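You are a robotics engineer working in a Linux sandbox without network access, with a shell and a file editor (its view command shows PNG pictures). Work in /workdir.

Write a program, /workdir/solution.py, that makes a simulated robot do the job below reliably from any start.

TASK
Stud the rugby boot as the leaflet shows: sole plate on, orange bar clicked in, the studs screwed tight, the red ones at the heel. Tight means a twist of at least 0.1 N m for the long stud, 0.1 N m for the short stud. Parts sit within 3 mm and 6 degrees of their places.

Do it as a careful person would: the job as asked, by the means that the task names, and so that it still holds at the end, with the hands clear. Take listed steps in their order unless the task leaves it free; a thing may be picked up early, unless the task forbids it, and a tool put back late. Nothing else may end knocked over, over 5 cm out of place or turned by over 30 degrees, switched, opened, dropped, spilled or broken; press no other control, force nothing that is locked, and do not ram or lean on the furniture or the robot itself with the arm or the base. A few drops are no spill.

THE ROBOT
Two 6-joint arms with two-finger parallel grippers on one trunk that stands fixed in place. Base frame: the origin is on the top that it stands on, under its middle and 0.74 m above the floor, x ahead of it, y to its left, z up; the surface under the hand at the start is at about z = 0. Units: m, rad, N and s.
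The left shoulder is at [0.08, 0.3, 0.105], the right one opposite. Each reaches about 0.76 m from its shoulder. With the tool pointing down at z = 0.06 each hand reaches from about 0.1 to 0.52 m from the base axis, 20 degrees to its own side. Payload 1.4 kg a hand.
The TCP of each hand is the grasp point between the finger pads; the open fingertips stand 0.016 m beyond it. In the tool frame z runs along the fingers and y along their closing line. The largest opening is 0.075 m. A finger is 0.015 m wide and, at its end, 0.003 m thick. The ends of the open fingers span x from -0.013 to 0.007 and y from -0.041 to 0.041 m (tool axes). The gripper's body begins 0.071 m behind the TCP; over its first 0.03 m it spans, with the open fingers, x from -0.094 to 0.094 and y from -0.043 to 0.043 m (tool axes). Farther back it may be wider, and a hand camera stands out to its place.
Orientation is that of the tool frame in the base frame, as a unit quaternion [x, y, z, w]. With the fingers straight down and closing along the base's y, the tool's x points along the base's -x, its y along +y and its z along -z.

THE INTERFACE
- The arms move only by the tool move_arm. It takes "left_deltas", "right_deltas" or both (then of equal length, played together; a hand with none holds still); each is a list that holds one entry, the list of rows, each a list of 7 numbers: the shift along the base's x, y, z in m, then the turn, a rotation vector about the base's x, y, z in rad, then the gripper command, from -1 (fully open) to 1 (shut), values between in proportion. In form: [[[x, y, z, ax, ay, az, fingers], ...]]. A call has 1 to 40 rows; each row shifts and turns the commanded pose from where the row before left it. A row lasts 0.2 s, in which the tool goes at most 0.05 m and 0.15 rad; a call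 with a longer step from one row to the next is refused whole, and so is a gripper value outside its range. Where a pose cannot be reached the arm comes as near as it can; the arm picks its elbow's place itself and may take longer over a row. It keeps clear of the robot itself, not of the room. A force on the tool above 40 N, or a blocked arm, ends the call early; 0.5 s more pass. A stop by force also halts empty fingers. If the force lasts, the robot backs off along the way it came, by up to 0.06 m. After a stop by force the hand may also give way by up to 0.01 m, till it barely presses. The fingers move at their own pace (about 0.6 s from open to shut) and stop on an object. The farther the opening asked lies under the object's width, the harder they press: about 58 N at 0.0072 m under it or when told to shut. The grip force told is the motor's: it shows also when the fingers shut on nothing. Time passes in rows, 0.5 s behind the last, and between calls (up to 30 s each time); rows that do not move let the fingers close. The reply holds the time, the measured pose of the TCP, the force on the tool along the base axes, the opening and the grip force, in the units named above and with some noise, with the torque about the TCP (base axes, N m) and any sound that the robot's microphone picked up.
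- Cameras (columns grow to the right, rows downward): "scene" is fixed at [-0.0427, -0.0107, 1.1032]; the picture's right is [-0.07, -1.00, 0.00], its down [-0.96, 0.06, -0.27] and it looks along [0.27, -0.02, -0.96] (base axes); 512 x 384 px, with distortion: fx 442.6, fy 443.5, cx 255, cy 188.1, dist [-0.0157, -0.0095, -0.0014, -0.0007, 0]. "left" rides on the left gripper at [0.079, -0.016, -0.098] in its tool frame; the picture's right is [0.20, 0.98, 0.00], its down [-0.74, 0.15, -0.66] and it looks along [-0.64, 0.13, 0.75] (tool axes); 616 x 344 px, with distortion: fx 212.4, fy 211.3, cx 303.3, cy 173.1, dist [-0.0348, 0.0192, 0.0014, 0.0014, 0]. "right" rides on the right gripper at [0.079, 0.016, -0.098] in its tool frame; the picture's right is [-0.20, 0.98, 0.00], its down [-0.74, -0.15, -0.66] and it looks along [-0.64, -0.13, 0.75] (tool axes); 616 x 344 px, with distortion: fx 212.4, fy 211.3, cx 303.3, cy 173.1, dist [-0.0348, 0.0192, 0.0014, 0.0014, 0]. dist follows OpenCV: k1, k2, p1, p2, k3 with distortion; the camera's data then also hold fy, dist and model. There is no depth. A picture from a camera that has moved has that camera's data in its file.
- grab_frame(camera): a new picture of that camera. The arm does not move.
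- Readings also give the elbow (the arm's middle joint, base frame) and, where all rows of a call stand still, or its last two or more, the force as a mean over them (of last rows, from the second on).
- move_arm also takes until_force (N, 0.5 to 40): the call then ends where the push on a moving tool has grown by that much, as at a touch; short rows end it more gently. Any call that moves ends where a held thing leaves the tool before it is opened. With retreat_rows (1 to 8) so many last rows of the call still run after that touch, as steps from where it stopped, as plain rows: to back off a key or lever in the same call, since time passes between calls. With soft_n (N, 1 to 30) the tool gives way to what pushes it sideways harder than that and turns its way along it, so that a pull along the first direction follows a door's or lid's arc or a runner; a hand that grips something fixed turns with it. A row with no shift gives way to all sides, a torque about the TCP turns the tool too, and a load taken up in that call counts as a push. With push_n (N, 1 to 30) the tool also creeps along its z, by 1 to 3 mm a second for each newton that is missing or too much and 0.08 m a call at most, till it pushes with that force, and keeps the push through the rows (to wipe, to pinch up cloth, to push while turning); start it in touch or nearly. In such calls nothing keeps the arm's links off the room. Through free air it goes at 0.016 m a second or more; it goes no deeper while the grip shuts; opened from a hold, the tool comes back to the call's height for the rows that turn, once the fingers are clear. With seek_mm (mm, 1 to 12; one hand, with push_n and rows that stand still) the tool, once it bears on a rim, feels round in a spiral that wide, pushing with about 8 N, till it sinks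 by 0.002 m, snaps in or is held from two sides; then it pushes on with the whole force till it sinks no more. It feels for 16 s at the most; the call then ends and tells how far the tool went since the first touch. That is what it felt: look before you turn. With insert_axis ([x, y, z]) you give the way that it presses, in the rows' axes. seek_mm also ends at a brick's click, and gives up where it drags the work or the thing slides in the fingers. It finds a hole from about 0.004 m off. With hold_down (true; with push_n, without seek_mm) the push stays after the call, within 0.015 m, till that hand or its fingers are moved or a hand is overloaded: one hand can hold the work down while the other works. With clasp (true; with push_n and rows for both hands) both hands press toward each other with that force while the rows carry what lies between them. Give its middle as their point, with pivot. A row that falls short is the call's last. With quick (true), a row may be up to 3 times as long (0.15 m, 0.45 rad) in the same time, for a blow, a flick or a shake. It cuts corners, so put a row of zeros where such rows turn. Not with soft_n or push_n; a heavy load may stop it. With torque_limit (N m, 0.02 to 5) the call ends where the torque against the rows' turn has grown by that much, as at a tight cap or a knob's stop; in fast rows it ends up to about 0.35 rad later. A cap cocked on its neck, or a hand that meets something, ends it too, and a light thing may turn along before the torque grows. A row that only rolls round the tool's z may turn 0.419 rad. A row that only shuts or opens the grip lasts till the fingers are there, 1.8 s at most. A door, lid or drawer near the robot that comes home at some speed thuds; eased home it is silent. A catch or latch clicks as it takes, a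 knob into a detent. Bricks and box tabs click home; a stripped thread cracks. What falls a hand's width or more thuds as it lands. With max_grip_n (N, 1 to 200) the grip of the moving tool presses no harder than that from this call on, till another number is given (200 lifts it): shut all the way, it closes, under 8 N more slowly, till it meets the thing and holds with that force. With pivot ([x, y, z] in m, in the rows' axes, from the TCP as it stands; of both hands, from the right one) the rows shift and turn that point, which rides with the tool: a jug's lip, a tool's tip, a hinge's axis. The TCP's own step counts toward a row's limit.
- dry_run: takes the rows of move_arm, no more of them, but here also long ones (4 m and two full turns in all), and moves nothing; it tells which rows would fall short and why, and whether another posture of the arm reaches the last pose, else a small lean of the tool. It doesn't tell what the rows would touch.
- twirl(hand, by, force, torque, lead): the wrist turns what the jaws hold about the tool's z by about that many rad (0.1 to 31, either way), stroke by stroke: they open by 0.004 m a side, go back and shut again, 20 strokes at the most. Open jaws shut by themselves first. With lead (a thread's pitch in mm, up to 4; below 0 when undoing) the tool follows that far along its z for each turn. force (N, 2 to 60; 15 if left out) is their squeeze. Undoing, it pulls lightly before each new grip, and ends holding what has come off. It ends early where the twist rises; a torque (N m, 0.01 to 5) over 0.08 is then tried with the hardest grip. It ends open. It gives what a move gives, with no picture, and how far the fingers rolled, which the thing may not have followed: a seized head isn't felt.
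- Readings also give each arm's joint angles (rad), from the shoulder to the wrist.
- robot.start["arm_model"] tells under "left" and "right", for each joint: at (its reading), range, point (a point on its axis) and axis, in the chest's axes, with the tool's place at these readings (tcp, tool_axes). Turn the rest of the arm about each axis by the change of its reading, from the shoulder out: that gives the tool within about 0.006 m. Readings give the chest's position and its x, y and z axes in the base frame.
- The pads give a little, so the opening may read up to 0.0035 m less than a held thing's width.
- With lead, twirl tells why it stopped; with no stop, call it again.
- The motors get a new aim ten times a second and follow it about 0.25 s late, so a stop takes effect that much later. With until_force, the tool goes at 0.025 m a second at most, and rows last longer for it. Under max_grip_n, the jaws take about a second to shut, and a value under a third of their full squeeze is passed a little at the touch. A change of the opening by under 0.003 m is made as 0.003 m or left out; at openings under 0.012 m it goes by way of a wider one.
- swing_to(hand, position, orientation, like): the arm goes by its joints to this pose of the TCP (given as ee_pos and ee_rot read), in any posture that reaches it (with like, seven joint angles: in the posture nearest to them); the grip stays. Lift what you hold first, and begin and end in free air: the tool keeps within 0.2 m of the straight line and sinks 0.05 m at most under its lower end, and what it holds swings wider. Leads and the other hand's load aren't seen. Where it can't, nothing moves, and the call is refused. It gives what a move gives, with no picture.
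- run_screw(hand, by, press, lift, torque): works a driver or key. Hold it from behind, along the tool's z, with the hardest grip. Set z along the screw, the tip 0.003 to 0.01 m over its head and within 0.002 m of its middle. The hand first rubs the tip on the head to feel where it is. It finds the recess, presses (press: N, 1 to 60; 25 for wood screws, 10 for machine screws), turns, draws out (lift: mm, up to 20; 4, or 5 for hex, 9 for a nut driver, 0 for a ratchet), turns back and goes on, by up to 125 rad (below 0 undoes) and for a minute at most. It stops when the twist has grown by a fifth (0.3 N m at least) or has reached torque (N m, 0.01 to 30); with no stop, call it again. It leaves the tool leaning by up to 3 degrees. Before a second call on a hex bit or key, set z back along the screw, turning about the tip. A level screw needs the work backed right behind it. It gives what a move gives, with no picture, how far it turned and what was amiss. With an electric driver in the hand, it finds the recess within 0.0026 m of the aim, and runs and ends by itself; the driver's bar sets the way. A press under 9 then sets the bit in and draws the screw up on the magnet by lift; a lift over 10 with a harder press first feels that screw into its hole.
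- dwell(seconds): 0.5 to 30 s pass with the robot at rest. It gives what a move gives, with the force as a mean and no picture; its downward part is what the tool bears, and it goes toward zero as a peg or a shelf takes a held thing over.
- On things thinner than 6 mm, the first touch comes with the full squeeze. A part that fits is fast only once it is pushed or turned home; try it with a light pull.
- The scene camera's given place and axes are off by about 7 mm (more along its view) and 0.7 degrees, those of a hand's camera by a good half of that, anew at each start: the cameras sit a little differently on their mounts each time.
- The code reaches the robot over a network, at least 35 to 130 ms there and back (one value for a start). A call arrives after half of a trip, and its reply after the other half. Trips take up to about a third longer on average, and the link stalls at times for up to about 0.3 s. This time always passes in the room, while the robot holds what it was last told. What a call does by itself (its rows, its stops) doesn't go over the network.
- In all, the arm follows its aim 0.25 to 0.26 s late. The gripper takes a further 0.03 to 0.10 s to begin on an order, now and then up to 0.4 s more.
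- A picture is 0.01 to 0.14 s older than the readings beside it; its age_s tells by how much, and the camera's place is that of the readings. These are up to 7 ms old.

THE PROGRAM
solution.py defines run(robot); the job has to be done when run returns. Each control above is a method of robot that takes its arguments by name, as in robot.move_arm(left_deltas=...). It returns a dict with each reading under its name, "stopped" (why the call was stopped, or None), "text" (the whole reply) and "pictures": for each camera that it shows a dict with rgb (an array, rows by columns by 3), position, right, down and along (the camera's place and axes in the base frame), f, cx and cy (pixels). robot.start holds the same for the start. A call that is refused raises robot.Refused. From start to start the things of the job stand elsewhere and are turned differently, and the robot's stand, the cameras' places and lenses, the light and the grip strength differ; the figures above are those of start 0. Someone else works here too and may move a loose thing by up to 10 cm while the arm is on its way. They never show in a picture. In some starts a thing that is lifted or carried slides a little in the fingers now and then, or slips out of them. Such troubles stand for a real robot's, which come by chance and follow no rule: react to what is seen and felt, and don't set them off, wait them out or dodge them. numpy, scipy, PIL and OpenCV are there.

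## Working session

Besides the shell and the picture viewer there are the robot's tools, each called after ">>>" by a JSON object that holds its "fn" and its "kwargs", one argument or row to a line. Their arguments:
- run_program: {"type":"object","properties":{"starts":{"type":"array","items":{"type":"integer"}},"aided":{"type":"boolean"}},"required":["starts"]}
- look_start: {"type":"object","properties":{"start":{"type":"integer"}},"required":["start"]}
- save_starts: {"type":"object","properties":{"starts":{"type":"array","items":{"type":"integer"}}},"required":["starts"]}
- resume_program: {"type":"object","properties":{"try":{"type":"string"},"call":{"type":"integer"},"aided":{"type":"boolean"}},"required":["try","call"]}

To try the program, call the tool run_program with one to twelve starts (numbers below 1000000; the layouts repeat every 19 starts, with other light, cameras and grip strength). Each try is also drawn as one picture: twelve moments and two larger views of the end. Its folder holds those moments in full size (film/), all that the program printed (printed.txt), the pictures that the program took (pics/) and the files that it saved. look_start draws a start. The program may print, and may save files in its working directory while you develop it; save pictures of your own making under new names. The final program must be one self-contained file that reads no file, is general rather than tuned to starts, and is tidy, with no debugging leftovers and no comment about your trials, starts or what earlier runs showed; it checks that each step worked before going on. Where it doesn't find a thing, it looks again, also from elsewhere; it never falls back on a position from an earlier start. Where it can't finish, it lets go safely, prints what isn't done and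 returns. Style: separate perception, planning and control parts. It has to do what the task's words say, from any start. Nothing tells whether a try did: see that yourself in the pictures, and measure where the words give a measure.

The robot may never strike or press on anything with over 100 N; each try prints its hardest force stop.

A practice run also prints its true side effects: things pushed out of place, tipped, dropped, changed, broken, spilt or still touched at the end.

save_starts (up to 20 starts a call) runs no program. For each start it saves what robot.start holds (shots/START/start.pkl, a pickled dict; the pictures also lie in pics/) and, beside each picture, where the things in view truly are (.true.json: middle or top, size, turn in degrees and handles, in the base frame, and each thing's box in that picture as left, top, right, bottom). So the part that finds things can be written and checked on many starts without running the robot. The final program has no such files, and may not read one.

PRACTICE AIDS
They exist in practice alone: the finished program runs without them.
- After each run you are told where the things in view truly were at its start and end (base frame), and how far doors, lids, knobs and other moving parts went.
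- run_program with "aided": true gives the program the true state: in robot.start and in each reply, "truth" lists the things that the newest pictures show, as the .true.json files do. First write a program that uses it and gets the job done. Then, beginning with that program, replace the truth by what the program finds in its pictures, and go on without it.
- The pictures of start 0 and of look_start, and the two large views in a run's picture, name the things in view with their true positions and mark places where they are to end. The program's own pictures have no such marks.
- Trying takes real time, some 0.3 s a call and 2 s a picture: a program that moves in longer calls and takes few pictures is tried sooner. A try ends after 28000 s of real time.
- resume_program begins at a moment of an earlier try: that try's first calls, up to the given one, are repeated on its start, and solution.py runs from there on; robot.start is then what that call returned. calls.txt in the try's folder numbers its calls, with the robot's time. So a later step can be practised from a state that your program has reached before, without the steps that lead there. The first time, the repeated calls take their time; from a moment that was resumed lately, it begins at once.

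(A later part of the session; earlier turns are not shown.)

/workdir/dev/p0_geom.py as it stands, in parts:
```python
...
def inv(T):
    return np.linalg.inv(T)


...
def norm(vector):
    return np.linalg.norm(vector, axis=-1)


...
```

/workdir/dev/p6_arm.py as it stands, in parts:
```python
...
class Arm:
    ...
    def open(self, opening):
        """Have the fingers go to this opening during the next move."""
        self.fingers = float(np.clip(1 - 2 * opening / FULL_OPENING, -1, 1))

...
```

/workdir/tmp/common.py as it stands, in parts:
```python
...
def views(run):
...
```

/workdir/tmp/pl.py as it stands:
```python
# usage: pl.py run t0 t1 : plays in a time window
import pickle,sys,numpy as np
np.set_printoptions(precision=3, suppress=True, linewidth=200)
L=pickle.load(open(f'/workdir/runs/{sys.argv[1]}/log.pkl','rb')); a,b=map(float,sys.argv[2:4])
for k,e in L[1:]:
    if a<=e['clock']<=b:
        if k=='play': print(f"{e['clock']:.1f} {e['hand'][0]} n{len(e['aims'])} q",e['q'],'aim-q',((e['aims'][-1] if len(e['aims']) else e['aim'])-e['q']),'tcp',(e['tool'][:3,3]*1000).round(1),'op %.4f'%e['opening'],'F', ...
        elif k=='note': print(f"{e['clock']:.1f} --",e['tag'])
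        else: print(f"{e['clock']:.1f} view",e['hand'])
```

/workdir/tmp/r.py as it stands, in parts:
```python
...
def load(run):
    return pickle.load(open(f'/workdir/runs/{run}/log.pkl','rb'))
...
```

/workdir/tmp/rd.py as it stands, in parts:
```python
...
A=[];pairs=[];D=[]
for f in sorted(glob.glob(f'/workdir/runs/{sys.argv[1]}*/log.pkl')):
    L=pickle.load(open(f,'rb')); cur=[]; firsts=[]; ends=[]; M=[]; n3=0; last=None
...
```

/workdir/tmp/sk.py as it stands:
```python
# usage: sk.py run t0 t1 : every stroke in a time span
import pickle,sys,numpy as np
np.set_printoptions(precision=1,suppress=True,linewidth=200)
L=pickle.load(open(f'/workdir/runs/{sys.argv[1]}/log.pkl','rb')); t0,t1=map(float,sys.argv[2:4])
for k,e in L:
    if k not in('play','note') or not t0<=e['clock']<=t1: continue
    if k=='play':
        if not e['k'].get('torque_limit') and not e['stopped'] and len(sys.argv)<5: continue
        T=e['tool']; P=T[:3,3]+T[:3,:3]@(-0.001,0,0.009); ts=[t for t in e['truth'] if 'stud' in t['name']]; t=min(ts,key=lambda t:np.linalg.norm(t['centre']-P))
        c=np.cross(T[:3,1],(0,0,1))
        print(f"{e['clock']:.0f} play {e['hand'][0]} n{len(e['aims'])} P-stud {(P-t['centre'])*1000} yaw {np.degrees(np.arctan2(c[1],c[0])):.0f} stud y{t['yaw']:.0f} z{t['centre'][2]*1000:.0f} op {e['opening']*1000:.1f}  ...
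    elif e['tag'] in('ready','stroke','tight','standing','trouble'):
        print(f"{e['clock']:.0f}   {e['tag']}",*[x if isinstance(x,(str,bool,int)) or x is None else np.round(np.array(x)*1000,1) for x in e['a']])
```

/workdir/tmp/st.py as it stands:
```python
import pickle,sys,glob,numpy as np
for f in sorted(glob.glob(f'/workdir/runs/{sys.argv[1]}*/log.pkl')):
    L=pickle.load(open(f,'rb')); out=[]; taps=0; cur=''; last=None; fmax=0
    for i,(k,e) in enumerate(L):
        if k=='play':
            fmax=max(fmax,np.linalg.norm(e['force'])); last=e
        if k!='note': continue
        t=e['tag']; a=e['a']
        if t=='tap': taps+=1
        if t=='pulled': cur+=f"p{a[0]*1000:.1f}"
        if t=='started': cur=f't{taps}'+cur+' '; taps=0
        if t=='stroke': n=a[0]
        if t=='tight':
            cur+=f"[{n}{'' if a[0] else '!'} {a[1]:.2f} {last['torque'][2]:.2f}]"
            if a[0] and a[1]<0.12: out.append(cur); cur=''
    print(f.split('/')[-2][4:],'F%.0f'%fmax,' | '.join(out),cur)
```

```bash
cd /workdir && cat dev/dbg.py && ls runs | grep 041 && cat tmp/v.py && cat tmp/n.py && python tmp/st.py 041
```

```text
import pickle,time,traceback
work=run
np.set_printoptions(precision=4, suppress=True, linewidth=170)
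LOG=[]; TRUTH={}
_look=Arm.look; _read=Arm.read; _play=Arm.play
class Spy:
    def __init__(s,r): s.r=r; s.start=r.start; s.Refused=r.Refused; s.truth=[]; s.clock=0; s.tag=''
    def __getattr__(s,n):
        def f(**k):
            r=getattr(s.r,n)(**k); s.last=r; s.clock=r.get('clock',s.clock)
            if r.get('truth'): s.truth=r['truth']
            if n=='grab_frame':
                s.pic=r['pictures'][k['camera']]
                if k['camera']=='scene':
                    p=dict(s.pic); p['rgb']=cv2.imencode('.png',p['rgb'])[1]; LOG.append(('view',dict(hand=None,pic=p,truth=s.truth,clock=s.clock,tag=s.tag)))
            return r
        return f
def look(arm):
    v=_look(arm); p=dict(arm.robot.pic); p['rgb']=cv2.imencode('.png',p['rgb'])[1]
    LOG.append(('view',dict(hand=arm.hand,pic=p,q=arm.q,lag=arm.lag,opening=arm.opening,truth=arm.robot.truth,clock=arm.robot.clock,tag=arm.robot.tag,values=arm.calibration.values))); return v
def play(arm,aims,*a,**k):
    q0=arm.q; x=None
    try: r=_play(arm,aims,*a,**k)
    except Trouble as e: x=e; r=str(e)
    LOG.append(('play',dict(hand=arm.hand,q0=q0,aims=np.array(aims),aim=arm.aim,q=arm.q,stopped=r,k=k,text=' '.join(l for l in arm.robot.last['text'].split('\n') if 'heard' in l or 'reach' in l or 'stopped' in l),clock=arm.robot.clock,tag=arm.robot.tag,friction=arm.friction.copy(),offset=arm.offset.copy(),tool=arm.tool,opening=arm.opening,force=arm.robot.last[arm.hand+'_wrist_force'],torque=arm.robot.last[arm.hand+'_wrist_torque'],truth=arm.robot.truth)))
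    if x: raise x
    return r
Arm.look=look; Arm.play=play
def brief(x):
    if isinstance(x,Part): return dict(kind=x.kind,T=x.T,ground=x.ground,score=x.score,middle=x.middle)
    if isinstance(x,Move): return dict(hand=x.arm.hand,take=x.take,leave=x.leave,merit=x.merit,final=x.final,opening=x.opening)
    return x
def note(tag,*a): SPY.tag=tag; LOG.append(('note',dict(tag=tag,a=[brief(x) for x in a],clock=SPY.clock,truth=SPY.truth,tools={x.hand:x.tool for x in JOB[0].arms},things={k:t.T for k,t in JOB[0].scene.things.items()})))
JOB=[]; _init=Job.__init__
def init(s,r): _init(s,r); JOB.append(s)
Job.__init__=init
def run(robot):
    global SPY
    SPY=robot=Spy(robot); LOG.append(('start',{**robot.start,'pictures':{k:{**p,'rgb':None} for k,p in robot.start['pictures'].items()}}))
    try: work(robot)
    except Exception: t=traceback.format_exc().split('\n'); print(t[-2],'|',[l.split(', in ')[-1]+':'+l.split(',')[1][6:] for l in t if l.startswith('  File')][2:])
    finally: pickle.dump(LOG,open('log.pkl','wb'))
041_start59
041_start60
041_start63
041_start64
041_start66
041_start67
041_start68
041_start69
041_start70
041_start71
041_start72
041_start74
# usage: v.py run t0 t1 [cols] [scale] : hand views in a time window
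import pickle,sys,numpy as np,cv2
L=pickle.load(open(f'/workdir/runs/{sys.argv[1]}/log.pkl','rb')); a,b=map(float,sys.argv[2:4]); cols=int(sys.argv[4]) if len(sys.argv)>4 else 2; s=float(sys.argv[5]) if len(sys.argv)>5 else 1
ims=[]
for k,e in L[1:]:
    if k=='view' and e['hand'] and a<=e['clock']<=b:
        im=cv2.resize(cv2.imdecode(e['pic']['rgb'],1),None,fx=s,fy=s,interpolation=cv2.INTER_CUBIC); cv2.putText(im,f"{e['clock']:.0f} {e['hand']}",(2,14),0,0.5,(255,255,0),1,cv2.LINE_AA); ims.append(im)
while len(ims)%cols: ims.append(ims[0]*0)
cv2.imwrite('/workdir/tmp/a.png',np.vstack([np.hstack(ims[i:i+cols]) for i in range(0,len(ims),cols)])[...,::-1]); print(len(ims))
# usage: n.py run [tagfilter...]   compact view of notes
import pickle,sys,numpy as np
from scipy.spatial.transform import Rotation
NAME={'long':'long stud','short':'short stud','bar':'torsion bar','plate':'sole plate'}
def lean(T): return np.degrees(np.arctan2(-T[2,0],-T[2,2]))
def f(x):
    if x is None or isinstance(x,(str,bool,int,np.bool_)): return str(x)
    if isinstance(x,dict):
        if 'hand' in x: return f"{x['hand'][0].upper()} m{x['merit']:.2f} {lean(x['take']):.0f}>{lean(x['leave']):.0f}{'' if x['final'] else ' ST '+str((x['leave'][:2,3]*1000).round().astype(int).tolist())}"
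        T=x['T']; a=T[:,0] if x['kind'] in('bar','plate') else T[:,2]
        return f"{x['kind']}{(x['middle']*1000).round().astype(int).tolist()} y{np.degrees(np.arctan2(a[1],a[0])):.0f} t{np.degrees(np.arccos(min(T[2,2],1))):.0f} s{x['score']:.0f}"
    x=np.asarray(x,float)
    if x.shape==(4,4): return f"T{(x[:3,3]*1000).round(1).tolist()}{np.degrees(Rotation.from_matrix(x[:3,:3]).as_euler('yxz')).round(1).tolist()}"
    return str((x*1000).round(1).tolist()).replace(' ','')
for run in sys.argv[1].split(','):
    L=pickle.load(open(f'/workdir/runs/{run}/log.pkl','rb')); kind=None; print('==',run); P=None
    for k,e in L:
        if k!='note': continue
        for x in e['a']:
            if isinstance(x,dict) and 'kind' in x: kind=x['kind']
            if isinstance(x,dict) and 'hand' in x: hand=x['hand']
        if len(sys.argv)>2 and not any(e['tag'].startswith(t) for t in sys.argv[2:]): continue
        if e['tag']=='stroke' and e['a'][0]%35 and not e['a'][4]: continue
        if e['tag']=='tap': e['a']=e['a'][1:3]
        a=e['a']; P=e['tools'][hand][:3,3] if kind else None
        if e['tag']=='plan': P=a[0]['middle']
        if e['tag']=='in hand' and a[2] is not None: D=np.linalg.inv(a[1])@a[2]; a=[a[0],D]+a[4:]
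        ts=[t for t in e['truth'] if kind and t['name']==NAME[kind]]; s=''
        if ts: t=min(ts,key=lambda t:np.linalg.norm(np.array(t['centre'])-P)); s=f" || {[round(c*1000) for c in t['centre']]} y{t['yaw']:.0f} t{t['tilt']}"
        print(f"{e['clock']:.0f} {e['tag']}:",*map(f,a),s)
start59 F16  
start60 F17  t4t2t4t2t2t2p0.5 [35 0.98 -0.08]p0.2 [35 0.58 -0.06]p1.2 [35 0.27 -0.14]p0.5 [35 0.33 0.37]p0.6 [35 0.39 0.00]p0.4 [34 1.20 0.40]
start63 F20  t3t2t2t2t2t2p1.0 [34 1.20 0.38]p1.5 [35 0.28 -0.11]p1.2 [35! 0.24 0.36][35 0.17 0.46]p1.6 [35 0.37 0.02]p1.5 [35 0.42 0.38]p0.8 [35 0.27 0.00]
start64 F19  t4t3t2t6t2t9p1.1 [35 0.31 0.39]p1.2 [35 0.19 0.42]p16.5p-0.2 [35 0.53 -0.10]p1.8 [34 0.83 -0.15]p1.0 [35 0.50 -0.06]p0.8 [34 0.98 -0.16]
start66 F15  t3t2t3t2t3t40p0.4 [34 1.20 0.38]p2.5 [35 0.92 0.00]p0.6 [35 1.05 0.47]p2.6 [35 0.90 -0.03]p2.2 [35 0.77 -0.01]p2.0 [35 0.76 -0.03]
start67 F16  t2t2t3t4t11t29p8.6p9.5p10.3p7.7p2.1 [35 0.53 -0.01]p1.4 [34 1.05 0.37]p0.9 [35 0.49 -0.14]p0.4 [35 0.39 -0.12]p0.2 [35 0.67 -0.12]p0.0 [34 1.01 -0.13]
start68 F20  t2t3t2t62t63t24p14.9p1.7 [35 0.43 0.44]p23.1p25.9p22.7p2.1 [35 0.86 -0.17]p7.8p10.9p6.5p0.9 [35 0.49 -0.01]p1.4 [35 1.21 0.40]p0.9 [35 1.10 0.46]p1.1 [35 0.74 -0.02]
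start69 F16  t2t2t2t10t3t2p1.0 [35 0.86 0.45]p0.4 [36 0.31 0.42]p1.0 [35 0.82 -0.15]p1.5 [35 0.27 -0.16]p1.4 [35 0.74 -0.08]p0.8 [35 0.34 -0.12]
start70 F15  t2t2t2t2t5t2p1.2 [35 0.40 -0.06]p1.4 [35 0.90 -0.08]p1.2 [35 0.37 0.03]p1.1 [35 0.82 -0.05]p0.9 [35 0.98 0.00]p0.4 [36 0.28 -0.02]
start71 F16 t2t2t2p1.3 [34 1.20 0.38]p1.5 [35 0.28 0.45]p1.1 [35 0.11 -0.01] | t2p0.5 [35! 0.45 0.35][36 0.06 -0.01] t3t2p1.1 [35 0.66 -0.03]p2.1 [35 0.26 0.39]
start72 F32  t2t3t4t10t2t6p3.1 [35 0.21 -0.11]p0.7 [35 0.78 -0.12]p1.3 [35 0.25 0.39]p6.0p-1.6 [35 0.40 0.41]p0.7 [35 0.28 -0.12]p2.1 [35 1.00 -0.07]
start74 F15  t2p0.2 [35 0.65 -0.17]
```

```bash
cd /workdir && python tmp/n.py 041_start68 plan "at part" floor gripped "in hand" pulled started trouble | cut -c1-220 | sed -n '1,70p'
```

```text
== 041_start68
90 plan: plate[257, 444, 17] y-21 t0 s0 L m0.96 30>30  || [256, 443, 15] y-21 t0
104 at part: plate[257, 444, 17] y-21 t0 s0 1.1 [-1.4,-0.9,-0.2]  || [256, 443, 15] y-21 t0
106 gripped: 44.0  || [255, 440, 15] y-20 t0
108 trouble: it slipped from the fingers  || [253, 441, 15] y-20 t0
168 plan: plate[255, 443, 15] y-20 t1 s0 L m0.76 40>40  || [253, 441, 15] y-20 t0
182 at part: plate[255, 443, 15] y-20 t1 s0 0.4 [0.0,-0.6,0.1]  || [253, 441, 15] y-20 t0
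184 gripped: 43.1  || [253, 440, 15] y-19 t0
191 in hand: plate T[-27.8, 1.1, 38.5][-140.0, 0.0, -0.0] None T[369.1, 149.0, 201.9][140.4, 0.3, -89.6] 0.5  || [366, 104, 188] y-88 t3
191 trouble: the sole plate does not sit right in the fingers  || [366, 104, 188] y-88 t3
214 plan: plate[255, 443, 15] y-18 t0 s0 L m0.76 40>40  || [253, 441, 15] y-18 t0
229 at part: plate[255, 443, 16] y-18 t0 s0 0.9 [-0.6,-1.2,0.3]  || [253, 441, 15] y-18 t0
230 gripped: 43.4  || [252, 439, 15] y-17 t0
237 in hand: plate T[-0.1, -0.1, 0.1][0.1, 3.5, 0.9] 0.7  || [365, 105, 190] y-89 t3
256 plan: bar[293, 236, 7] y60 t0 s75 L m0.48 -30>-30 ST [229, 221]  || [294, 235, 7] y-121 t0
268 at part: bar[294, 235, 7] y60 t0 s76 0.4 [0.3,-0.3,-0.5]  || [294, 235, 7] y-121 t0
270 gripped: 13.3  || [294, 234, 7] y-135 t2
282 plan: bar[229, 224, 7] y-104 t0 s73 L m1.25 40>40  || [229, 222, 7] y-104 t0
293 at part: bar[229, 225, 7] y-103 t0 s47 0.5 [0.2,-0.0,-0.1]  || [229, 222, 7] y-104 t0
294 gripped: 12.7  || [228, 222, 7] y-103 t1
302 in hand: bar T[1.6, -0.5, 0.1][-13.6, 0.0, -0.3] 18.7  || [369, 133, 172] y-90 t1
327 in hand: bar T[-1.1, -0.4, -1.6][-1.1, 0.0, 0.2] 19.1  || [368, 134, 173] y-89 t10
358 plan: long[421, -87, 8] y113 t100 s43 R m0.37 35>35 ST [499, -9]  || [420, -92, 9] y114 t100
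377 at part: long[421, -89, 8] y114 t100 s53 1.8 [0.2,-0.7,-0.9]  || [420, -92, 9] y114 t100
378 gripped: 18.0  || [420, -92, 9] y114 t99
396 plan: long[500, 6, 8] y84 t100 s45 L m0.82 -30>70  || [499, 0, 9] y84 t100
413 floor: -0.2  || [499, 0, 9] y84 t100
413 at part: long[499, 3, 8] y83 t100 s52 1.1 [1.9,-1.0,1.0]  || [499, 0, 9] y84 t100
414 gripped: 18.3  || [501, 0, 9] y74 t100
423 in hand: long T[-0.0, -0.0, 0.3][-0.3, -0.3, 0.4] 37.6  || [393, 203, 184] y-177 t2
439 pulled: 14.9  || [394, 205, 167] y133 t7
522 in hand: long T[-4.2, 0.9, 0.3][27.3, 0.1, 0.2] 9.0  || [387, 207, 184] y144 t38
547 pulled: 1.7  || [392, 205, 155] y108 t0
550 started:  || [391, 205, 155] y108 t0
932 plan: long[333, -215, 8] y72 t100 s39 R m0.37 20>20 ST [318, -277]  || [332, -222, 9] y-11 t100
948 at part: long[333, -220, 8] y74 t100 s51 0.8 [0.9,0.8,1.3]  || [332, -222, 9] y-11 t100
949 gripped: 18.0  || [333, -222, 9] y-10 t99
960 plan: long[321, -271, 8] y72 t100 s44 R m0.77 -30>70  || [319, -274, 9] y-12 t100
969 floor: -0.7  || [319, -274, 9] y-12 t100
969 at part: long[320, -271, 8] y72 t100 s50 0.4 [0.4,-0.1,0.5]  || [319, -274, 9] y-12 t100
970 gripped: 18.0  || [318, -274, 9] y-14 t100
980 in hand: long T[0.7, -0.0, -0.5][-2.3, 0.8, -0.6] 57.9  || [349, 202, 185] y-60 t1
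1001 pulled: 23.1  || [342, 207, 171] y-128 t3
1016 pulled: 25.9  || [339, 205, 175] y-128 t3
1030 pulled: 22.7  || [339, 205, 174] y-128 t3
1101 in hand: long T[-1.9, -0.4, 3.5][2.7, -0.3, -0.0] 31.3  || [344, 195, 182] y-90 t1
1194 in hand: long T[-0.7, -0.5, 0.1][0.2, 0.0, 0.4] 41.0  || [343, 196, 184] y-90 t2
1279 trouble: the stud's thread does not catch  || [342, 202, 171] y-90 t0
1304 plan: long[317, -259, 8] y65 t100 s38 R m0.77 -30>70  || [315, -267, 9] y65 t100
1318 floor: -0.0  || [315, -267, 9] y65 t100
1318 at part: long[317, -264, 8] y66 t100 s46 0.9 [0.3,0.6,1.1]  || [315, -267, 9] y65 t100
1319 gripped: 18.0  || [314, -266, 9] y63 t100
1329 in hand: long T[0.3, -0.1, 0.1][-2.4, 0.4, -0.1] 57.2  || [347, 202, 185] y-119 t2
1349 pulled: 2.1  || [349, 205, 155] y-156 t0
1352 started:  || [348, 205, 155] y-156 t0
1674 plan: short[234, -87, 22] y123 t0 s28 L m1.22 25>25  || [233, -88, 20] y-124 t0
1687 at part: short[236, -85, 22] y-15 t0 s14 0.7 [-0.7,0.2,0.7]  || [233, -88, 20] y-124 t0
1688 gripped: 15.5  || [233, -88, 20] y-149 t2
1697 in hand: short T[0.0, 0.0, 0.0][-0.0, 0.0, -0.0] -1.2  || [399, 63, 177] y-49 t2
1766 pulled: 7.8  || [404, 62, 158] y-97 t39
1780 pulled: 10.9  || [409, 60, 163] y-98 t40
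1794 pulled: 6.5  || [405, 57, 156] y-97 t39
1815 in hand: short T[0.0, 0.0, 0.0][-0.0, 0.0, -0.0] -9.6  || [404, 59, 178] y-56 t38
1907 in hand: short T[0.0, 0.0, 0.0][-0.0, 0.0, -0.0] -13.2  || [403, 61, 176] y-54 t36
1992 trouble: the stud's thread does not catch  || [407, 54, 170] y-55 t37
2018 plan: short[240, -84, 23] y48 t90 s18 R m0.46 20>20 ST [137, -49]  || [238, -87, 24] y71 t90
2035 at part: short[241, -85, 23] y52 t90 s32 1.1 [-0.5,0.2,0.5]  || [238, -87, 24] y71 t90
2036 gripped: 18.0  || [237, -86, 24] y147 t90
2048 plan: short[140, -44, 8] y47 t90 s37 L m0.95 -30>60  || [137, -46, 9] y46 t90
2067 floor: -1.0  || [137, -46, 9] y46 t90
```

```bash
cd /workdir && python tmp/n.py 041_start68 tap pulled turned "in hand" | awk '$1>420 && $1<548 || $1>979 && $1<1130' | cut -c1-150 | head -64; python tmp/v.py 041_start68 975 1200 2 1
```

```text
423 in hand: long T[-0.0, -0.0, 0.3][-0.3, -0.3, 0.4] 37.6  || [393, 203, 184] y-177 t2
427 tap: [-0.8,4.2] [1.4,3.4,-1.8]  || [394, 208, 157] y-177 t3
432 tap: [-0.0,0.2] [0.4,0.6,-3.6]  || [391, 205, 155] y175 t6
436 turned: [0.0,-1.2,-0.1]  || [391, 205, 155] y134 t6
439 pulled: 14.9  || [394, 205, 167] y133 t7
446 tap: [-2.2,0.8] [0.3,1.7,-1.1]  || [388, 207, 155] y145 t38
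450 tap: [2.3,-0.7] [3.7,-0.9,-1.3]  || [391, 204, 155] y145 t37
455 tap: [-2.3,-0.5] [-1.9,-0.5,-1.7]  || [386, 204, 155] y143 t38
459 tap: [1.2,-1.7] [2.2,-2.1,-1.4]  || [390, 202, 155] y143 t38
464 tap: [1.2,0.9] [3.0,0.5,-1.5]  || [390, 205, 155] y144 t38
468 tap: [-1.8,-0.9] [-1.0,-0.8,-1.6]  || [387, 204, 155] y143 t39
471 tap: [-3.4,0.3] [-1.8,0.0,-1.7]  || [386, 205, 155] y143 t39
475 tap: [0.3,-0.7] [2.4,-1.3,-1.6]  || [390, 204, 155] y143 t39
479 tap: [-5.3,0.3] [-4.1,-0.1,-1.9]  || [384, 205, 155] y142 t40
484 tap: [-2.1,2.2] [-1.2,2.2,-1.9]  || [387, 207, 155] y144 t40
488 tap: [-0.6,-2.0] [1.1,-2.4,-2.1]  || [389, 202, 155] y142 t40
492 tap: [4.4,1.3] [5.7,1.0,-2.2]  || [394, 206, 154] y144 t39
497 tap: [-3.6,-1.1] [-2.8,-1.0,-1.8]  || [385, 204, 154] y143 t40
500 tap: [0.9,2.0] [1.3,2.1,-1.9]  || [389, 206, 155] y145 t40
504 tap: [-4.1,1.1] [-2.9,0.8,-1.7]  || [385, 205, 155] y144 t39
508 tap: [3.0,2.0] [3.3,1.8,-1.3]  || [391, 207, 155] y145 t39
512 tap: [-1.6,0.4] [-1.0,0.1,-1.6]  || [387, 205, 155] y143 t39
517 tap: [5.4,-1.1] [6.3,-0.9,-1.7]  || [394, 203, 154] y144 t38
522 in hand: long T[-4.2, 0.9, 0.3][27.3, 0.1, 0.2] 9.0  || [387, 207, 184] y144 t38
527 tap: [0.6,4.4] [0.4,4.4,2.0]  || [390, 209, 157] y149 t12
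531 tap: [-0.8,0.2] [0.8,1.5,1.9]  || [390, 205, 157] y148 t12
535 tap: [-1.8,0.0] [-0.7,0.6,2.0]  || [389, 205, 157] y147 t13
540 tap: [1.8,1.0] [2.1,1.4,0.1]  || [392, 205, 155] y147 t0
544 turned: [-0.2,-2.7,0.2]  || [392, 205, 155] y109 t0
547 pulled: 1.7  || [392, 205, 155] y108 t0
980 in hand: long T[0.7, -0.0, -0.5][-2.3, 0.8, -0.6] 57.9  || [349, 202, 185] y-60 t1
986 tap: [-4.5,0.8] [-4.1,0.7,0.5]  || [343, 204, 157] y-60 t5
990 tap: [-0.2,-1.1] [-0.5,-1.2,0.5]  || [346, 203, 157] y-61 t4
994 tap: [0.5,0.9] [1.1,1.2,-0.5]  || [344, 197, 157] y-88 t3
999 turned: [1.3,-0.1,-0.3]  || [341, 201, 157] y-128 t3
1001 pulled: 23.1  || [342, 207, 171] y-128 t3
1008 tap: [-1.7,0.4] [-2.1,0.6,-1.2]  || [342, 196, 157] y-87 t4
1013 turned: [2.2,-1.8,0.1]  || [339, 199, 157] y-128 t3
1016 pulled: 25.9  || [339, 205, 175] y-128 t3
1023 tap: [-2.8,-3.5] [-2.4,-2.8,-1.1]  || [340, 193, 157] y-88 t4
1027 turned: [1.3,1.2,0.1]  || [338, 198, 157] y-128 t3
1030 pulled: 22.7  || [339, 205, 174] y-128 t3
1037 tap: [0.3,-0.7] [0.6,-0.6,-0.9]  || [343, 195, 157] y-89 t3
1041 tap: [1.2,3.0] [1.5,3.8,-0.1]  || [344, 199, 157] y-90 t2
1045 tap: [-0.3,2.6] [0.1,3.1,-0.6]  || [343, 198, 157] y-90 t3
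1050 tap: [-0.4,-3.5] [-0.2,-3.2,-0.8]  || [342, 192, 157] y-90 t3
1054 tap: [-2.2,-1.6] [-1.7,-1.7,-0.9]  || [340, 194, 157] y-88 t3
1059 tap: [1.3,1.1] [1.3,1.3,-0.3]  || [343, 196, 157] y-89 t2
1063 tap: [-0.2,1.2] [-0.2,1.4,-0.5]  || [342, 197, 157] y-90 t2
1066 tap: [2.3,0.0] [2.4,0.1,-0.6]  || [344, 196, 157] y-90 t2
1071 tap: [2.5,2.8] [2.5,2.9,-0.6]  || [344, 198, 157] y-90 t2
1074 tap: [1.5,-1.9] [2.4,-1.9,-0.9]  || [344, 194, 157] y-90 t3
1079 tap: [-2.3,-4.8] [-1.3,-4.7,-1.2]  || [340, 191, 157] y-90 t4
1083 tap: [-1.6,0.4] [-1.9,0.9,-1.0]  || [341, 196, 157] y-89 t3
1088 tap: [2.4,5.2] [2.0,5.7,-0.6]  || [345, 200, 157] y-90 t2
1091 tap: [-3.2,-1.7] [-3.0,-1.4,-0.8]  || [340, 194, 157] y-90 t4
1095 tap: [1.2,-0.9] [2.0,-0.4,-0.8]  || [344, 195, 157] y-90 t4
1101 in hand: long T[-1.9, -0.4, 3.5][2.7, -0.3, -0.0] 31.3  || [344, 195, 182] y-90 t1
1106 tap: [-3.3,2.4] [-2.8,3.9,2.6]  || [340, 201, 157] y-90 t0
1111 tap: [-0.5,-0.3] [-0.7,-0.3,2.9]  || [342, 197, 157] y-91 t1
1115 tap: [-0.1,0.8] [0.0,0.9,3.1]  || [343, 198, 157] y-91 t1
1120 tap: [-0.9,-2.0] [-1.2,-1.4,3.0]  || [342, 196, 157] y-91 t2
1124 tap: [1.9,2.7] [2.0,3.3,2.9]  || [345, 200, 157] y-91 t2
1128 tap: [0.7,-1.2] [1.0,-0.9,2.9]  || [343, 196, 157] y-92 t2
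6
```

View /workdir/tmp/a.png

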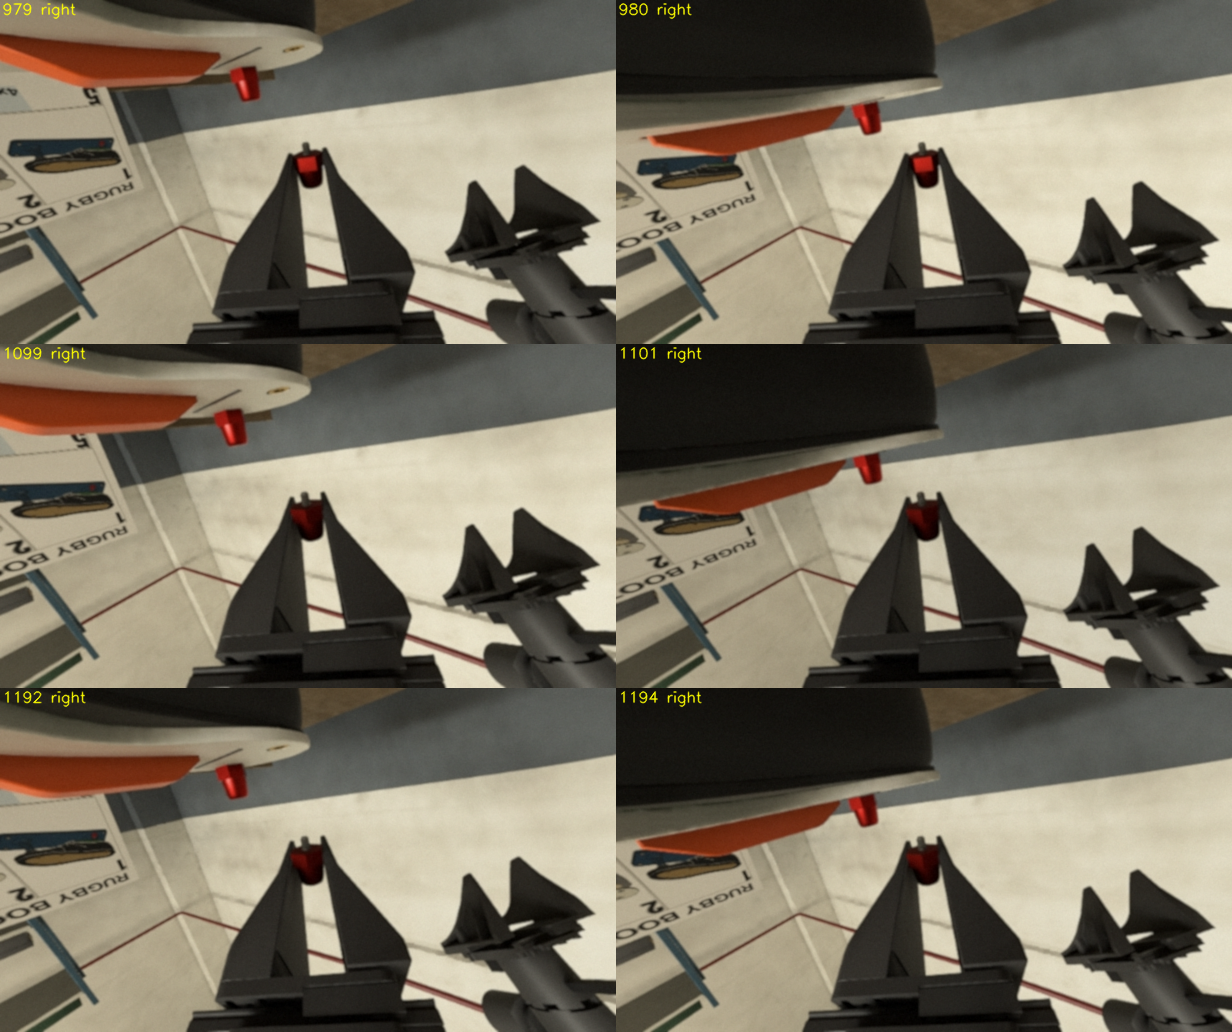

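```bash
cd /workdir && cat > tmp/tp.py <<'E'
# usage: tp.py prefix [min taps]: per presentation, taps with the stud's true place against its final place
import pickle,sys,glob,numpy as np
NAME={'long':'long stud','short':'short stud'}
for d in sorted(glob.glob(f'/workdir/runs/{sys.argv[1]}*')):
    L=pickle.load(open(d+'/log.pkl','rb')); seq=[]; op=None; kind=None
    for k,e in L[1:]:
        if k=='play': op=e['opening']; hand=e['hand']
        if k!='note': continue
        if e['tag']=='in hand' and e['a'][0] in NAME: kind=e['a'][0]; D=np.linalg.inv(e['a'][1])@e['a'][2]; seq.append(('H',e['clock'],e['a'][4]*1000,D,op,np.degrees(np.arctan2(-e['a'][3][2,0],-e['a'][3][2,2]))))
        elif e['tag'] in('tap','pulled','started') :
            t=min([t for t in e['truth'] if t['name']==NAME[kind]],key=lambda t:np.linalg.norm(np.array(t['centre'])-e['tools'][hand][:3,3]))
            seq.append((e['tag'],e['clock'],e['a'],t,op))
            if e['tag']=='started':
                n=sum(s[0]=='tap' for s in seq)
                if n>=int(sys.argv[2]):
                    print(d[-11:],kind,n); fin=np.array(t['centre'])*1000; out=''; last=None
                    for s in seq:
                        if s[0]=='H': out+=f"\n  H{s[1]:.0f} s{s[2]:.0f} d{(s[3][:3,3]*1000).round().astype(int).tolist()} p{np.degrees(np.arcsin(s[3][0,2])):.0f} o{s[4]*1000:.1f} l{s[5]:.0f}:".replace(', ',','); cnt=0; last=(None,s[4])
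                        elif s[0]=='tap':
                            cnt+=1; c=np.array(s[3]['centre'])*1000-fin
                            if cnt<=3 or abs(s[3]['tilt']-last[0])>5 or abs(s[4]-last[1])>0.001: out+=f" {cnt}:({c[0]:.0f},{c[1]:.0f},{c[2]:.0f})z{s[2][2][2]*1000:.1f}t{s[3]['tilt']}"+(f"o{s[4]*1000:.1f}" if abs(s[4]-last[1])>0.001 else '')
                            last=(s[3]['tilt'],s[4])
                        elif s[0]=='pulled': out+=f" P{s[2][0]*1000:.0f}@{cnt}t{s[3]['tilt']}"
                    print(out[1:])
                seq=[]
E
python tmp/tp.py 041 6; python tmp/tp.py 039 7
```

```text
041_start64 long 9
  H330 s43 d[1,0,0] p-4 o17.9 l25: 1:(-2,3,2)z-0.0t5 2:(0,0,0)z-0.8t0o15.7 3:(-4,-1,2)z0.8t1 P1@9t0
041_start64 short 6
  H1172 s36 d[0,0,-2] p2 o17.9 l60: 1:(-6,-1,6)z2.6t2 2:(-3,-2,4)z1.7t1 3:(0,0,4)z1.8t2 P17@5t3 P-0@6t0
041_start66 long 40
  H314 s58 d[0,0,1] p-1 o18.0 l69: 1:(3,4,2)z-0.5t1 2:(-7,1,2)z-1.1t7o16.0 3:(-4,-1,2)z-1.0t7
  H399 s27 d[-2,0,3] p8 o16.0 l70: 1:(-3,2,2)z1.6t2 2:(-6,-1,2)z1.9t1 3:(-4,-1,2)z1.8t0 P0@20t0
041_start67 long 29
  H205 s59 d[0,0,-1] p-2 o17.9 l70: 1:(-1,5,2)z-1.4t2 2:(0,-2,3)z-1.4t21o15.9 3:(1,1,1)z-2.5t21 P9@3t22 P10@4t22 P10@6t22 P8@17t22
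  H329 s36 d[3,-1,3] p-26 o15.6 l70: 1:(-6,2,2)z0.2t5 2:(-2,-1,2)z-0.0t6 3:(-2,-1,2)z-0.3t6 9:(0,0,0)z-2.5t0 P2@9t0
041_start67 long 11
  H968 s56 d[0,0,1] p-2 o17.9 l71: 1:(-2,6,2)z-0.5t2 2:(6,2,2)z-1.5t6o15.9 3:(5,2,2)z-1.6t6 11:(1,0,0)z-3.6t0 P1@11t0
041_start68 long 24
  H423 s38 d[0,0,0] p-0 o18.0 l69: 1:(3,3,2)z-1.8t3 2:(0,0,0)z-3.6t6 P15@2t7 3:(-3,2,0)z-1.1t38o16.1
  H522 s9 d[-4,1,0] p27 o15.8 l70: 1:(-1,4,2)z2.0t12 2:(-1,0,2)z1.9t12 3:(-2,0,2)z2.0t13 4:(1,0,0)z0.1t0 P2@4t0
041_start68 long 63
  H980 s58 d[1,0,0] p-2 o18.0 l69: 1:(-5,-1,2)z0.5t5 2:(-2,-2,2)z0.5t4 3:(-4,-8,2)z-0.5t3o16.1 P23@3t3 P26@4t3 P23@5t3
  H1101 s31 d[-2,0,4] p3 o15.8 l70: 1:(-8,-4,2)z2.6t0 2:(-6,-8,2)z2.9t1 3:(-5,-7,2)z3.1t1
  H1194 s41 d[-1,0,0] p0 o15.8 l70: 1:(-9,-4,2)z2.4t1 2:(-5,-6,2)z2.2t2 3:(-7,-8,2)z2.6t2
  H1329 s57 d[0,0,0] p-2 o18.0 l69: 1:(-5,1,2)z0.2t3 2:(-1,-1,2)z-0.2t3 3:(1,0,0)z-1.7t0 P2@3t0
041_start68 short 62
  H1697 s-1 d[0,0,0] p-0 o15.5 l24: 1:(7,3,2)z0.7t2 2:(5,-1,2)z0.6t2 3:(5,-1,2)z0.7t1 15:(3,1,0)z-1.5t36 P8@15t39 P11@16t40 P7@17t39
  H1815 s-10 d[0,0,0] p-0 o15.2 l25: 1:(8,1,0)z-1.9t37 2:(6,-3,0)z-2.0t37 3:(2,0,0)z-2.3t37
  H1907 s-13 d[0,0,0] p-0 o15.2 l24: 1:(8,2,0)z-1.7t36 2:(6,-3,0)z-1.8t36 3:(8,-4,0)z-1.9t36
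  H2077 s22 d[0,0,0] p3 o18.0 l60: 1:(1,3,2)z-1.2t3 2:(0,0,0)z-2.8t0 P1@2t0
041_start69 short 10
  H1177 s34 d[0,0,-1] p3 o17.9 l60: 1:(-1,4,2)z-0.7t2 2:(0,0,1)z-1.5t2o15.7 3:(-2,-2,2)z-0.8t2 P1@10t0
041_start72 long 6
  H334 s56 d[1,0,-2] p-1 o18.1 l69: 1:(-4,4,2)z-0.8t2 2:(0,2,2)z-1.1t2 3:(-1,0,2)z-0.8t2 P3@6t0
041_start72 short 10
  H1130 s32 d[0,0,-1] p1 o18.1 l60: 1:(3,3,2)z-0.8t2 2:(8,-1,2)z-0.6t2o15.8 3:(11,0,2)z-1.1t1 P1@10t0
039_start26 short 12
  H1565 s40 d[0,0,-1] p-1 o18.1 l60: 1:(12,-3,17)z8.0t0 2:(8,-4,17)z9.0t3 3:(3,-4,24)z15.4t4 P4@12t3
039_start26 short 48
  H1706 s37 d[0,0,0] p-0 o18.1 l80: 1:(10,-1,17)z7.8t1 2:(5,2,20)z11.7t25 3:(0,8,19)z10.4t25 P17@4t28 P16@11t27 P15@12t28 P10@19t27
  H1834 s31 d[2,0,0] p-16 o18.1 l79: 1:(11,1,16)z6.3t6o15.8 2:(8,6,16)z7.0t5 3:(6,8,18)z8.5t6 P11@7t4 P12@8t4 P7@9t5 P12@10t5 P12@11t3 P34@19t1
  H1982 s33 d[0,0,1] p4 o15.8 l82: 1:(0,0,0)z3.2t0 2:(11,-2,17)z9.2t2 3:(7,-6,17)z9.5t1 P1@8t1
039_start31 short 32
  H1356 s32 d[-1,0,0] p3 o18.0 l59: 1:(2,9,2)z-0.8t2 2:(8,4,1)z-1.7t20o16.0 3:(4,2,-1)z-3.6t22 P15@3t20 P12@6t21 P10@12t22
  H1468 s15 d[-3,1,0] p27 o15.6 l60: 1:(3,7,2)z-3.6t1 2:(5,3,2)z-3.9t1 3:(4,2,2)z-3.8t2 P0@12t0
039_start36 short 17
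  H1654 s-6 d[0,0,0] p-0 o17.8 l24: 1:(-4,6,2)z1.0t1 2:(1,0,0)z0.8t7o15.8 3:(0,0,0)z0.7t0 P1@17t0
039_start48 long 24
  H257 s62 d[0,0,-1] p0 o18.1 l69: 1:(-2,6,2)z-0.8t1 2:(5,-4,1)z-1.9t23o15.8 P9@2t26 3:(1,0,1)z-2.6t24 P13@3t26
  H362 s34 d[2,0,0] p-13 o15.8 l70: 1:(-1,4,2)z-1.2t10 2:(0,1,2)z-1.1t10 3:(2,2,2)z-1.7t11 4:(0,0,0)z-2.8t0 P1@4t0
```

```bash
cd /workdir && cat > tmp/ih.py <<'E'
# usage: ih.py prefix... : in-hand scores by lean; crops of the failing ones
import pickle,sys,glob,numpy as np,cv2
rows=[];ims=[]
for p in sys.argv[1:]:
  for d in sorted(glob.glob(f'/workdir/runs/{p}*')):
    L=pickle.load(open(d+'/log.pkl','rb')); views=[]; first=False
    for k,e in L[1:]:
        if k=='view' and e['hand']: views.append(e)
        if k=='note' and e['tag']=='gripped': first=True
        if k=='note' and e['tag']=='in hand' and e['a'][0] in('long','short') and first:
            first=False; l=np.degrees(np.arctan2(-e['a'][3][2,0],-e['a'][3][2,2])); s=e['a'][4]*1000
            rows.append((e['a'][0],round(l/5)*5,s))
            if l<45 and e['a'][0]=='short':
                v=views[-1]; im=cv2.imdecode(v['pic']['rgb'],1)[110:230,243:363]; im=cv2.resize(im,None,fx=1.6,fy=1.6,interpolation=cv2.INTER_CUBIC)
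                cv2.putText(im,f"{d[-2:]} {e['clock']:.0f} s{s:.0f} l{l:.0f} o{v['opening']*1000:.0f}",(2,12),0,0.4,(255,255,0),1,cv2.LINE_AA); ims.append((s,im))
for key in sorted({r[:2] for r in rows}): print(key,sorted(round(r[2]) for r in rows if r[:2]==key))
ims=[i for s,i in sorted(ims,key=lambda x:x[0])][:18]
while len(ims)%6: ims.append(ims[0]*0)
cv2.imwrite('/workdir/tmp/a.png',np.vstack([np.hstack(ims[i:i+6]) for i in range(0,len(ims),6)])[...,::-1])
E
python tmp/ih.py 039 041
```

```text
('long', 25) [38, 38, 43]
('long', 35) [35, 35, 36, 42]
('long', 40) [23]
('long', 70) [38, 43, 47, 48, 52, 53, 54, 56, 56, 56, 56, 57, 57, 57, 58, 58, 59, 59, 59, 59, 59, 60, 60, 60, 60, 60, 62, 62, 65, 67, 67]
('long', 75) [52, 59, 62]
('long', 80) [44, 49]
('short', 25) [-6, -5, -1, 5, 5, 6, 10, 16, 22]
('short', 30) [2, 9, 9, 13, 14, 15, 16, 16, 20, 20]
('short', 60) [21, 22, 24, 25, 25, 29, 29, 29, 29, 30, 30, 31, 32, 32, 32, 32, 32, 32, 33, 34, 35, 35, 36, 36, 37, 37, 37, 38, 39, 40, 40, 40, 40, 41, 41, 41, 42, 43, 44, 45, 46, 46, 47, 47]
('short', 65) [38, 40, 40, 42]
('short', 70) [27, 41, 50]
('short', 75) [19, 32, 38, 39, 41, 41, 42, 42, 43, 46, 47, 47, 48, 50, 51, 52]
('short', 80) [-15, 37]
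```

View /workdir/tmp/a.png

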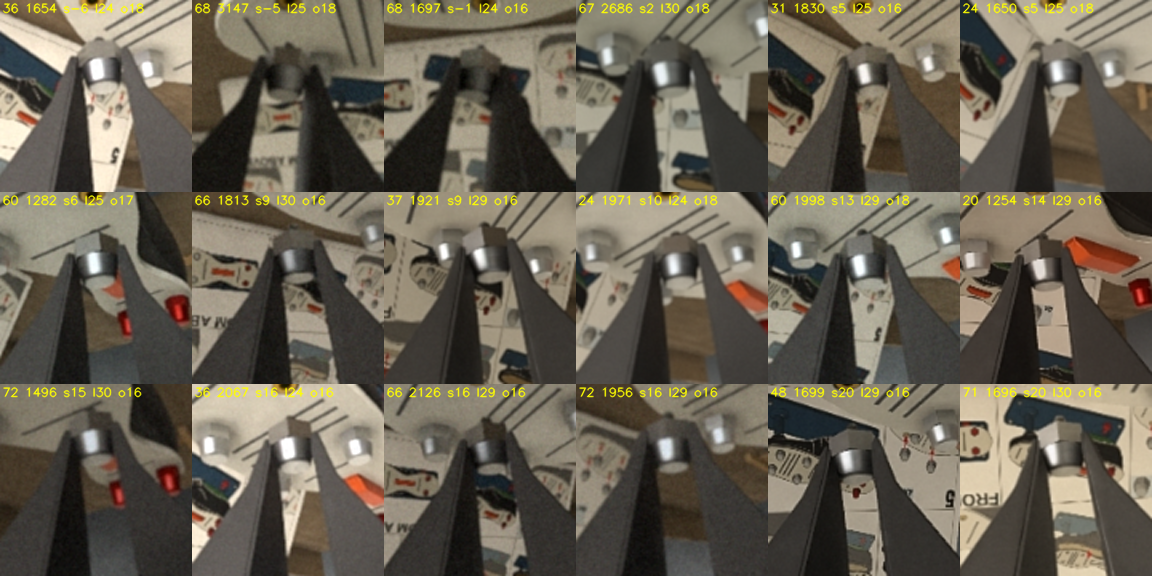

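```bash
cd /workdir && python tmp/sk.py 041_start67 360 900 | cut -c1-150 | awk 'NR<8 || NR%12==0' | head -30; python tmp/n.py 041_start67 trouble tight started | head -8; python tmp/n.py 041_start71 trouble tight started worse | sed -n 7,14p;  python tmp/pl.py 041_start71 2095 2125 | cut -c1-220
```

```text
382   ready 0 [ 0.4  0.4 -0.6]
386 play r n7 P-stud [4.8 2.  5.5] yaw 20 stud y169 z154 op 15.9 F [ -4.5 -10.1   0.7] M [-2. -8.  9.] None
386   stroke 0 [1.4 0.8 1.6] 15.9 3.7 False
388   ready 1 [ 1.1 -0.7 -5.9]
394   ready 1 [ 1.5 -0.3 -2.4]
399   ready 1 [-2.4 -0.5 -3.2]
405   ready 1 [0.2 0.2 0. ]
423   ready 2 [-2.6 -2.1 -1.3]
463   stroke 4 [-0.3  0.3 -0.6] 15.9 4.2 False
506 play r n9 P-stud [2.3 1.1 3.9] yaw 21 stud y110 z153 op 15.9 F [ -5.6 -11.2   0.2] M [1. 3. 7.] None
544 play r n9 P-stud [3.9 1.6 5.1] yaw 20 stud y-70 z153 op 15.9 F [ -5.1 -10.2   0.1] M [ 1. -2. 10.] None
581 play r n9 P-stud [3.6 1.4 3.4] yaw 20 stud y109 z153 op 15.9 F [-3.3 -8.4  0.1] M [-4.  0. 13.] None
620   ready 16 [ 0.9 -1.1 -1.2]
657 play r n9 P-stud [3.8 1.7 3.8] yaw 20 stud y110 z152 op 15.9 F [ -5.  -10.5   0.2] M [ 1.  3. 11.] None
695 play r n9 P-stud [3.3 1.2 5.2] yaw 20 stud y-70 z151 op 16.1 F [ -4.2 -10.6   0. ] M [ 2.  4. 11.] None
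735   ready 25 [-0.9  0.4 -2.8]
780 play r n9 P-stud [3.4 1.5 6.1] yaw 20 stud y-11 z151 op 15.9 F [ -5.6 -10.9   0.1] M [-2. -3. 10.] None
819   ready 30 [ 0.4 -0.1 -1.6]
867   ready 32 [ 0.4 -0.2 -1.9]
== 041_start67
376 started:  || [391, 105, 155] y-151 t0
876 trouble: the stud does not get tight  || [391, 105, 150] y50 t0
932 tight: True 525.6  || [415, -436, 9] y85 t100
1024 started:  || [348, 105, 155] y151 t0
1510 tight: True 1053.2  || [349, 105, 150] y179 t0
1570 started:  || [397, -37, 152] y141 t0
1864 tight: True 489.8  || [397, -37, 148] y-167 t0
1271 tight: True 107.2  || [397, -137, 148] y-163 t0
1356 started:  || [337, -137, 153] y158 t0
1665 tight: False 452.8  || [337, -137, 148] y-170 t0
1670 tight: True 62.1  || [337, -137, 148] y-173 t0
1712 started:  || [388, -197, 153] y-170 t0
2001 tight: True 659.3  || [388, -197, 148] y-143 t0
2117 trouble: stopped in row 3 (right hand): the force on the tool passed its limit at 40 N (the readings are from after the stop); the commanded pose is now the measured one  || [344, -194, 155] y-126 t1
2184 started:  || [338, -197, 153] y-135 t0
2095.0 r n3 q [-0.347  0.728  1.41   1.192  0.496 -1.066] aim-q [-0.008  0.02   0.006 -0.006  0.019  0.011] tcp [ 456.1 -320.5   23.8] op 0.0323 F [2. 1. 3.]  
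2096.0 r n1 q [-0.346  0.724  1.408  1.187  0.494 -1.075] aim-q [-0.    -0.021 -0.005 -0.008 -0.015 -0.016] tcp [ 457.9 -320.9   24.4] op 0.0323 F [ 3. -1. -2.]  
2097.7 r n4 q [-0.353  0.735  1.437  1.155  0.51  -1.063] aim-q [-0.004  0.029  0.003 -0.008  0.006  0.009] tcp [ 456.  -320.8   15.7] op 0.0323 F [-5.  3.  4.]  
2097.7 -- floor
2097.7 -- at part
2098.7 r n0 q [-0.354  0.737  1.436  1.161  0.51  -1.061] aim-q [-0.002  0.028  0.003 -0.014  0.006  0.007] tcp [ 455.  -320.9   15.6] op 0.0182 F [-2.  1.  4.]  
2098.7 -- gripped
2100.5 r n5 q [-0.349  0.695  1.351  1.29   0.512 -1.061] aim-q [ 0.004 -0.027 -0.019  0.019  0.    -0.003] tcp [ 455.7 -320.9   53.3] op 0.0182 F [ 1. -0. -4.]  
2106.7 r n24 q [ 0.356 -0.939  2.529  0.182  0.014  0.01 ] aim-q [ 0.015 -0.002  0.007 -0.018 -0.021  0.01 ] tcp [ 330.  -206.   209.9] op 0.0182 F [ 2. -3.  4.]  
2106.7 view right
2108.5 r n3 q [ 0.374 -0.92   2.616  0.113 -0.005  0.009] aim-q [ 0.006  0.008  0.004 -0.021 -0.009 -0.002] tcp [ 332.7 -203.3  179.8] op 0.0182 F [-0. -2.  3.]  
2108.5 view right
2108.5 -- in hand
2110.2 r n3 q [ 0.414 -0.972  2.712  0.021 -0.04  -0.003] aim-q [-0.    -0.005  0.011 -0.024 -0.003 -0.015] tcp [ 329.  -198.7  167.5] op 0.0182 F [ 3. -2.  3.]  
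2111.2 r n1 q [ 0.412 -0.951  2.715  0.024 -0.038  0.01 ] aim-q [-0.     0.006 -0.007  0.026  0.004  0.013] tcp [ 329.8 -198.7  160.9] op 0.0182 F [-0. -1.  0.]  
2112.7 r n3 q [ 0.41  -0.922  2.717  0.009 -0.036  0.01 ] aim-q [-0.     0.013 -0.007  0.016  0.004 -0.002] tcp [ 332.5 -197.3  155.7] op 0.0182 F [-2. -2.  0.]  
2112.7 -- tap
2113.7 r n1 q [ 0.408 -0.937  2.714  0.009 -0.036  0.012] aim-q [-0.    -0.006 -0.002  0.001  0.006 -0.004] tcp [ 332.  -197.6  160.5] op 0.0182 F [0. 0. 1.]  
2114.7 r n1 q [ 0.389 -0.969  2.734  0.012 -0.035  0.012] aim-q [-0.005 -0.005  0.008 -0.003  0.006 -0.002] tcp [ 330.3 -204.1  158.8] op 0.0182 F [1. 4. 4.]  
2115.8 r n1 q [ 0.389 -0.967  2.734  0.01  -0.036  0.002] aim-q [-0.002 -0.    -0.005  0.003  0.007 -0.014] tcp [ 330.5 -203.7  158.7] op 0.0182 F [-0.  2. -0.]  
2116.9 r n3 q [ 0.389 -0.951  2.734 -0.002 -0.033  0.002] aim-q [-0.002  0.022 -0.006  0.013  0.003 -0.001] tcp [ 332.2 -202.4  157.6] op 0.0160 F [ 2.  0. -0.] stopped in row 3 (right hand): the force on the tool passed
2116.9 -- trouble
2118.1 r n2 q [ 0.382 -0.942  2.656  0.08  -0.019  0.002] aim-q [ 0.001  0.008 -0.016  0.012  0.001 -0.   ] tcp [ 331.1 -202.6  174.1] op 0.0160 F [-3.  2. -5.]  
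2124.8 r n26 q [-0.344  0.677  1.346  1.306  0.487 -1.063] aim-q [-0.003  0.021 -0.019  0.009  0.016 -0.017] tcp [ 453.3 -319.9   59.5] op 0.0160 F [-8.  5. -1.]  
```

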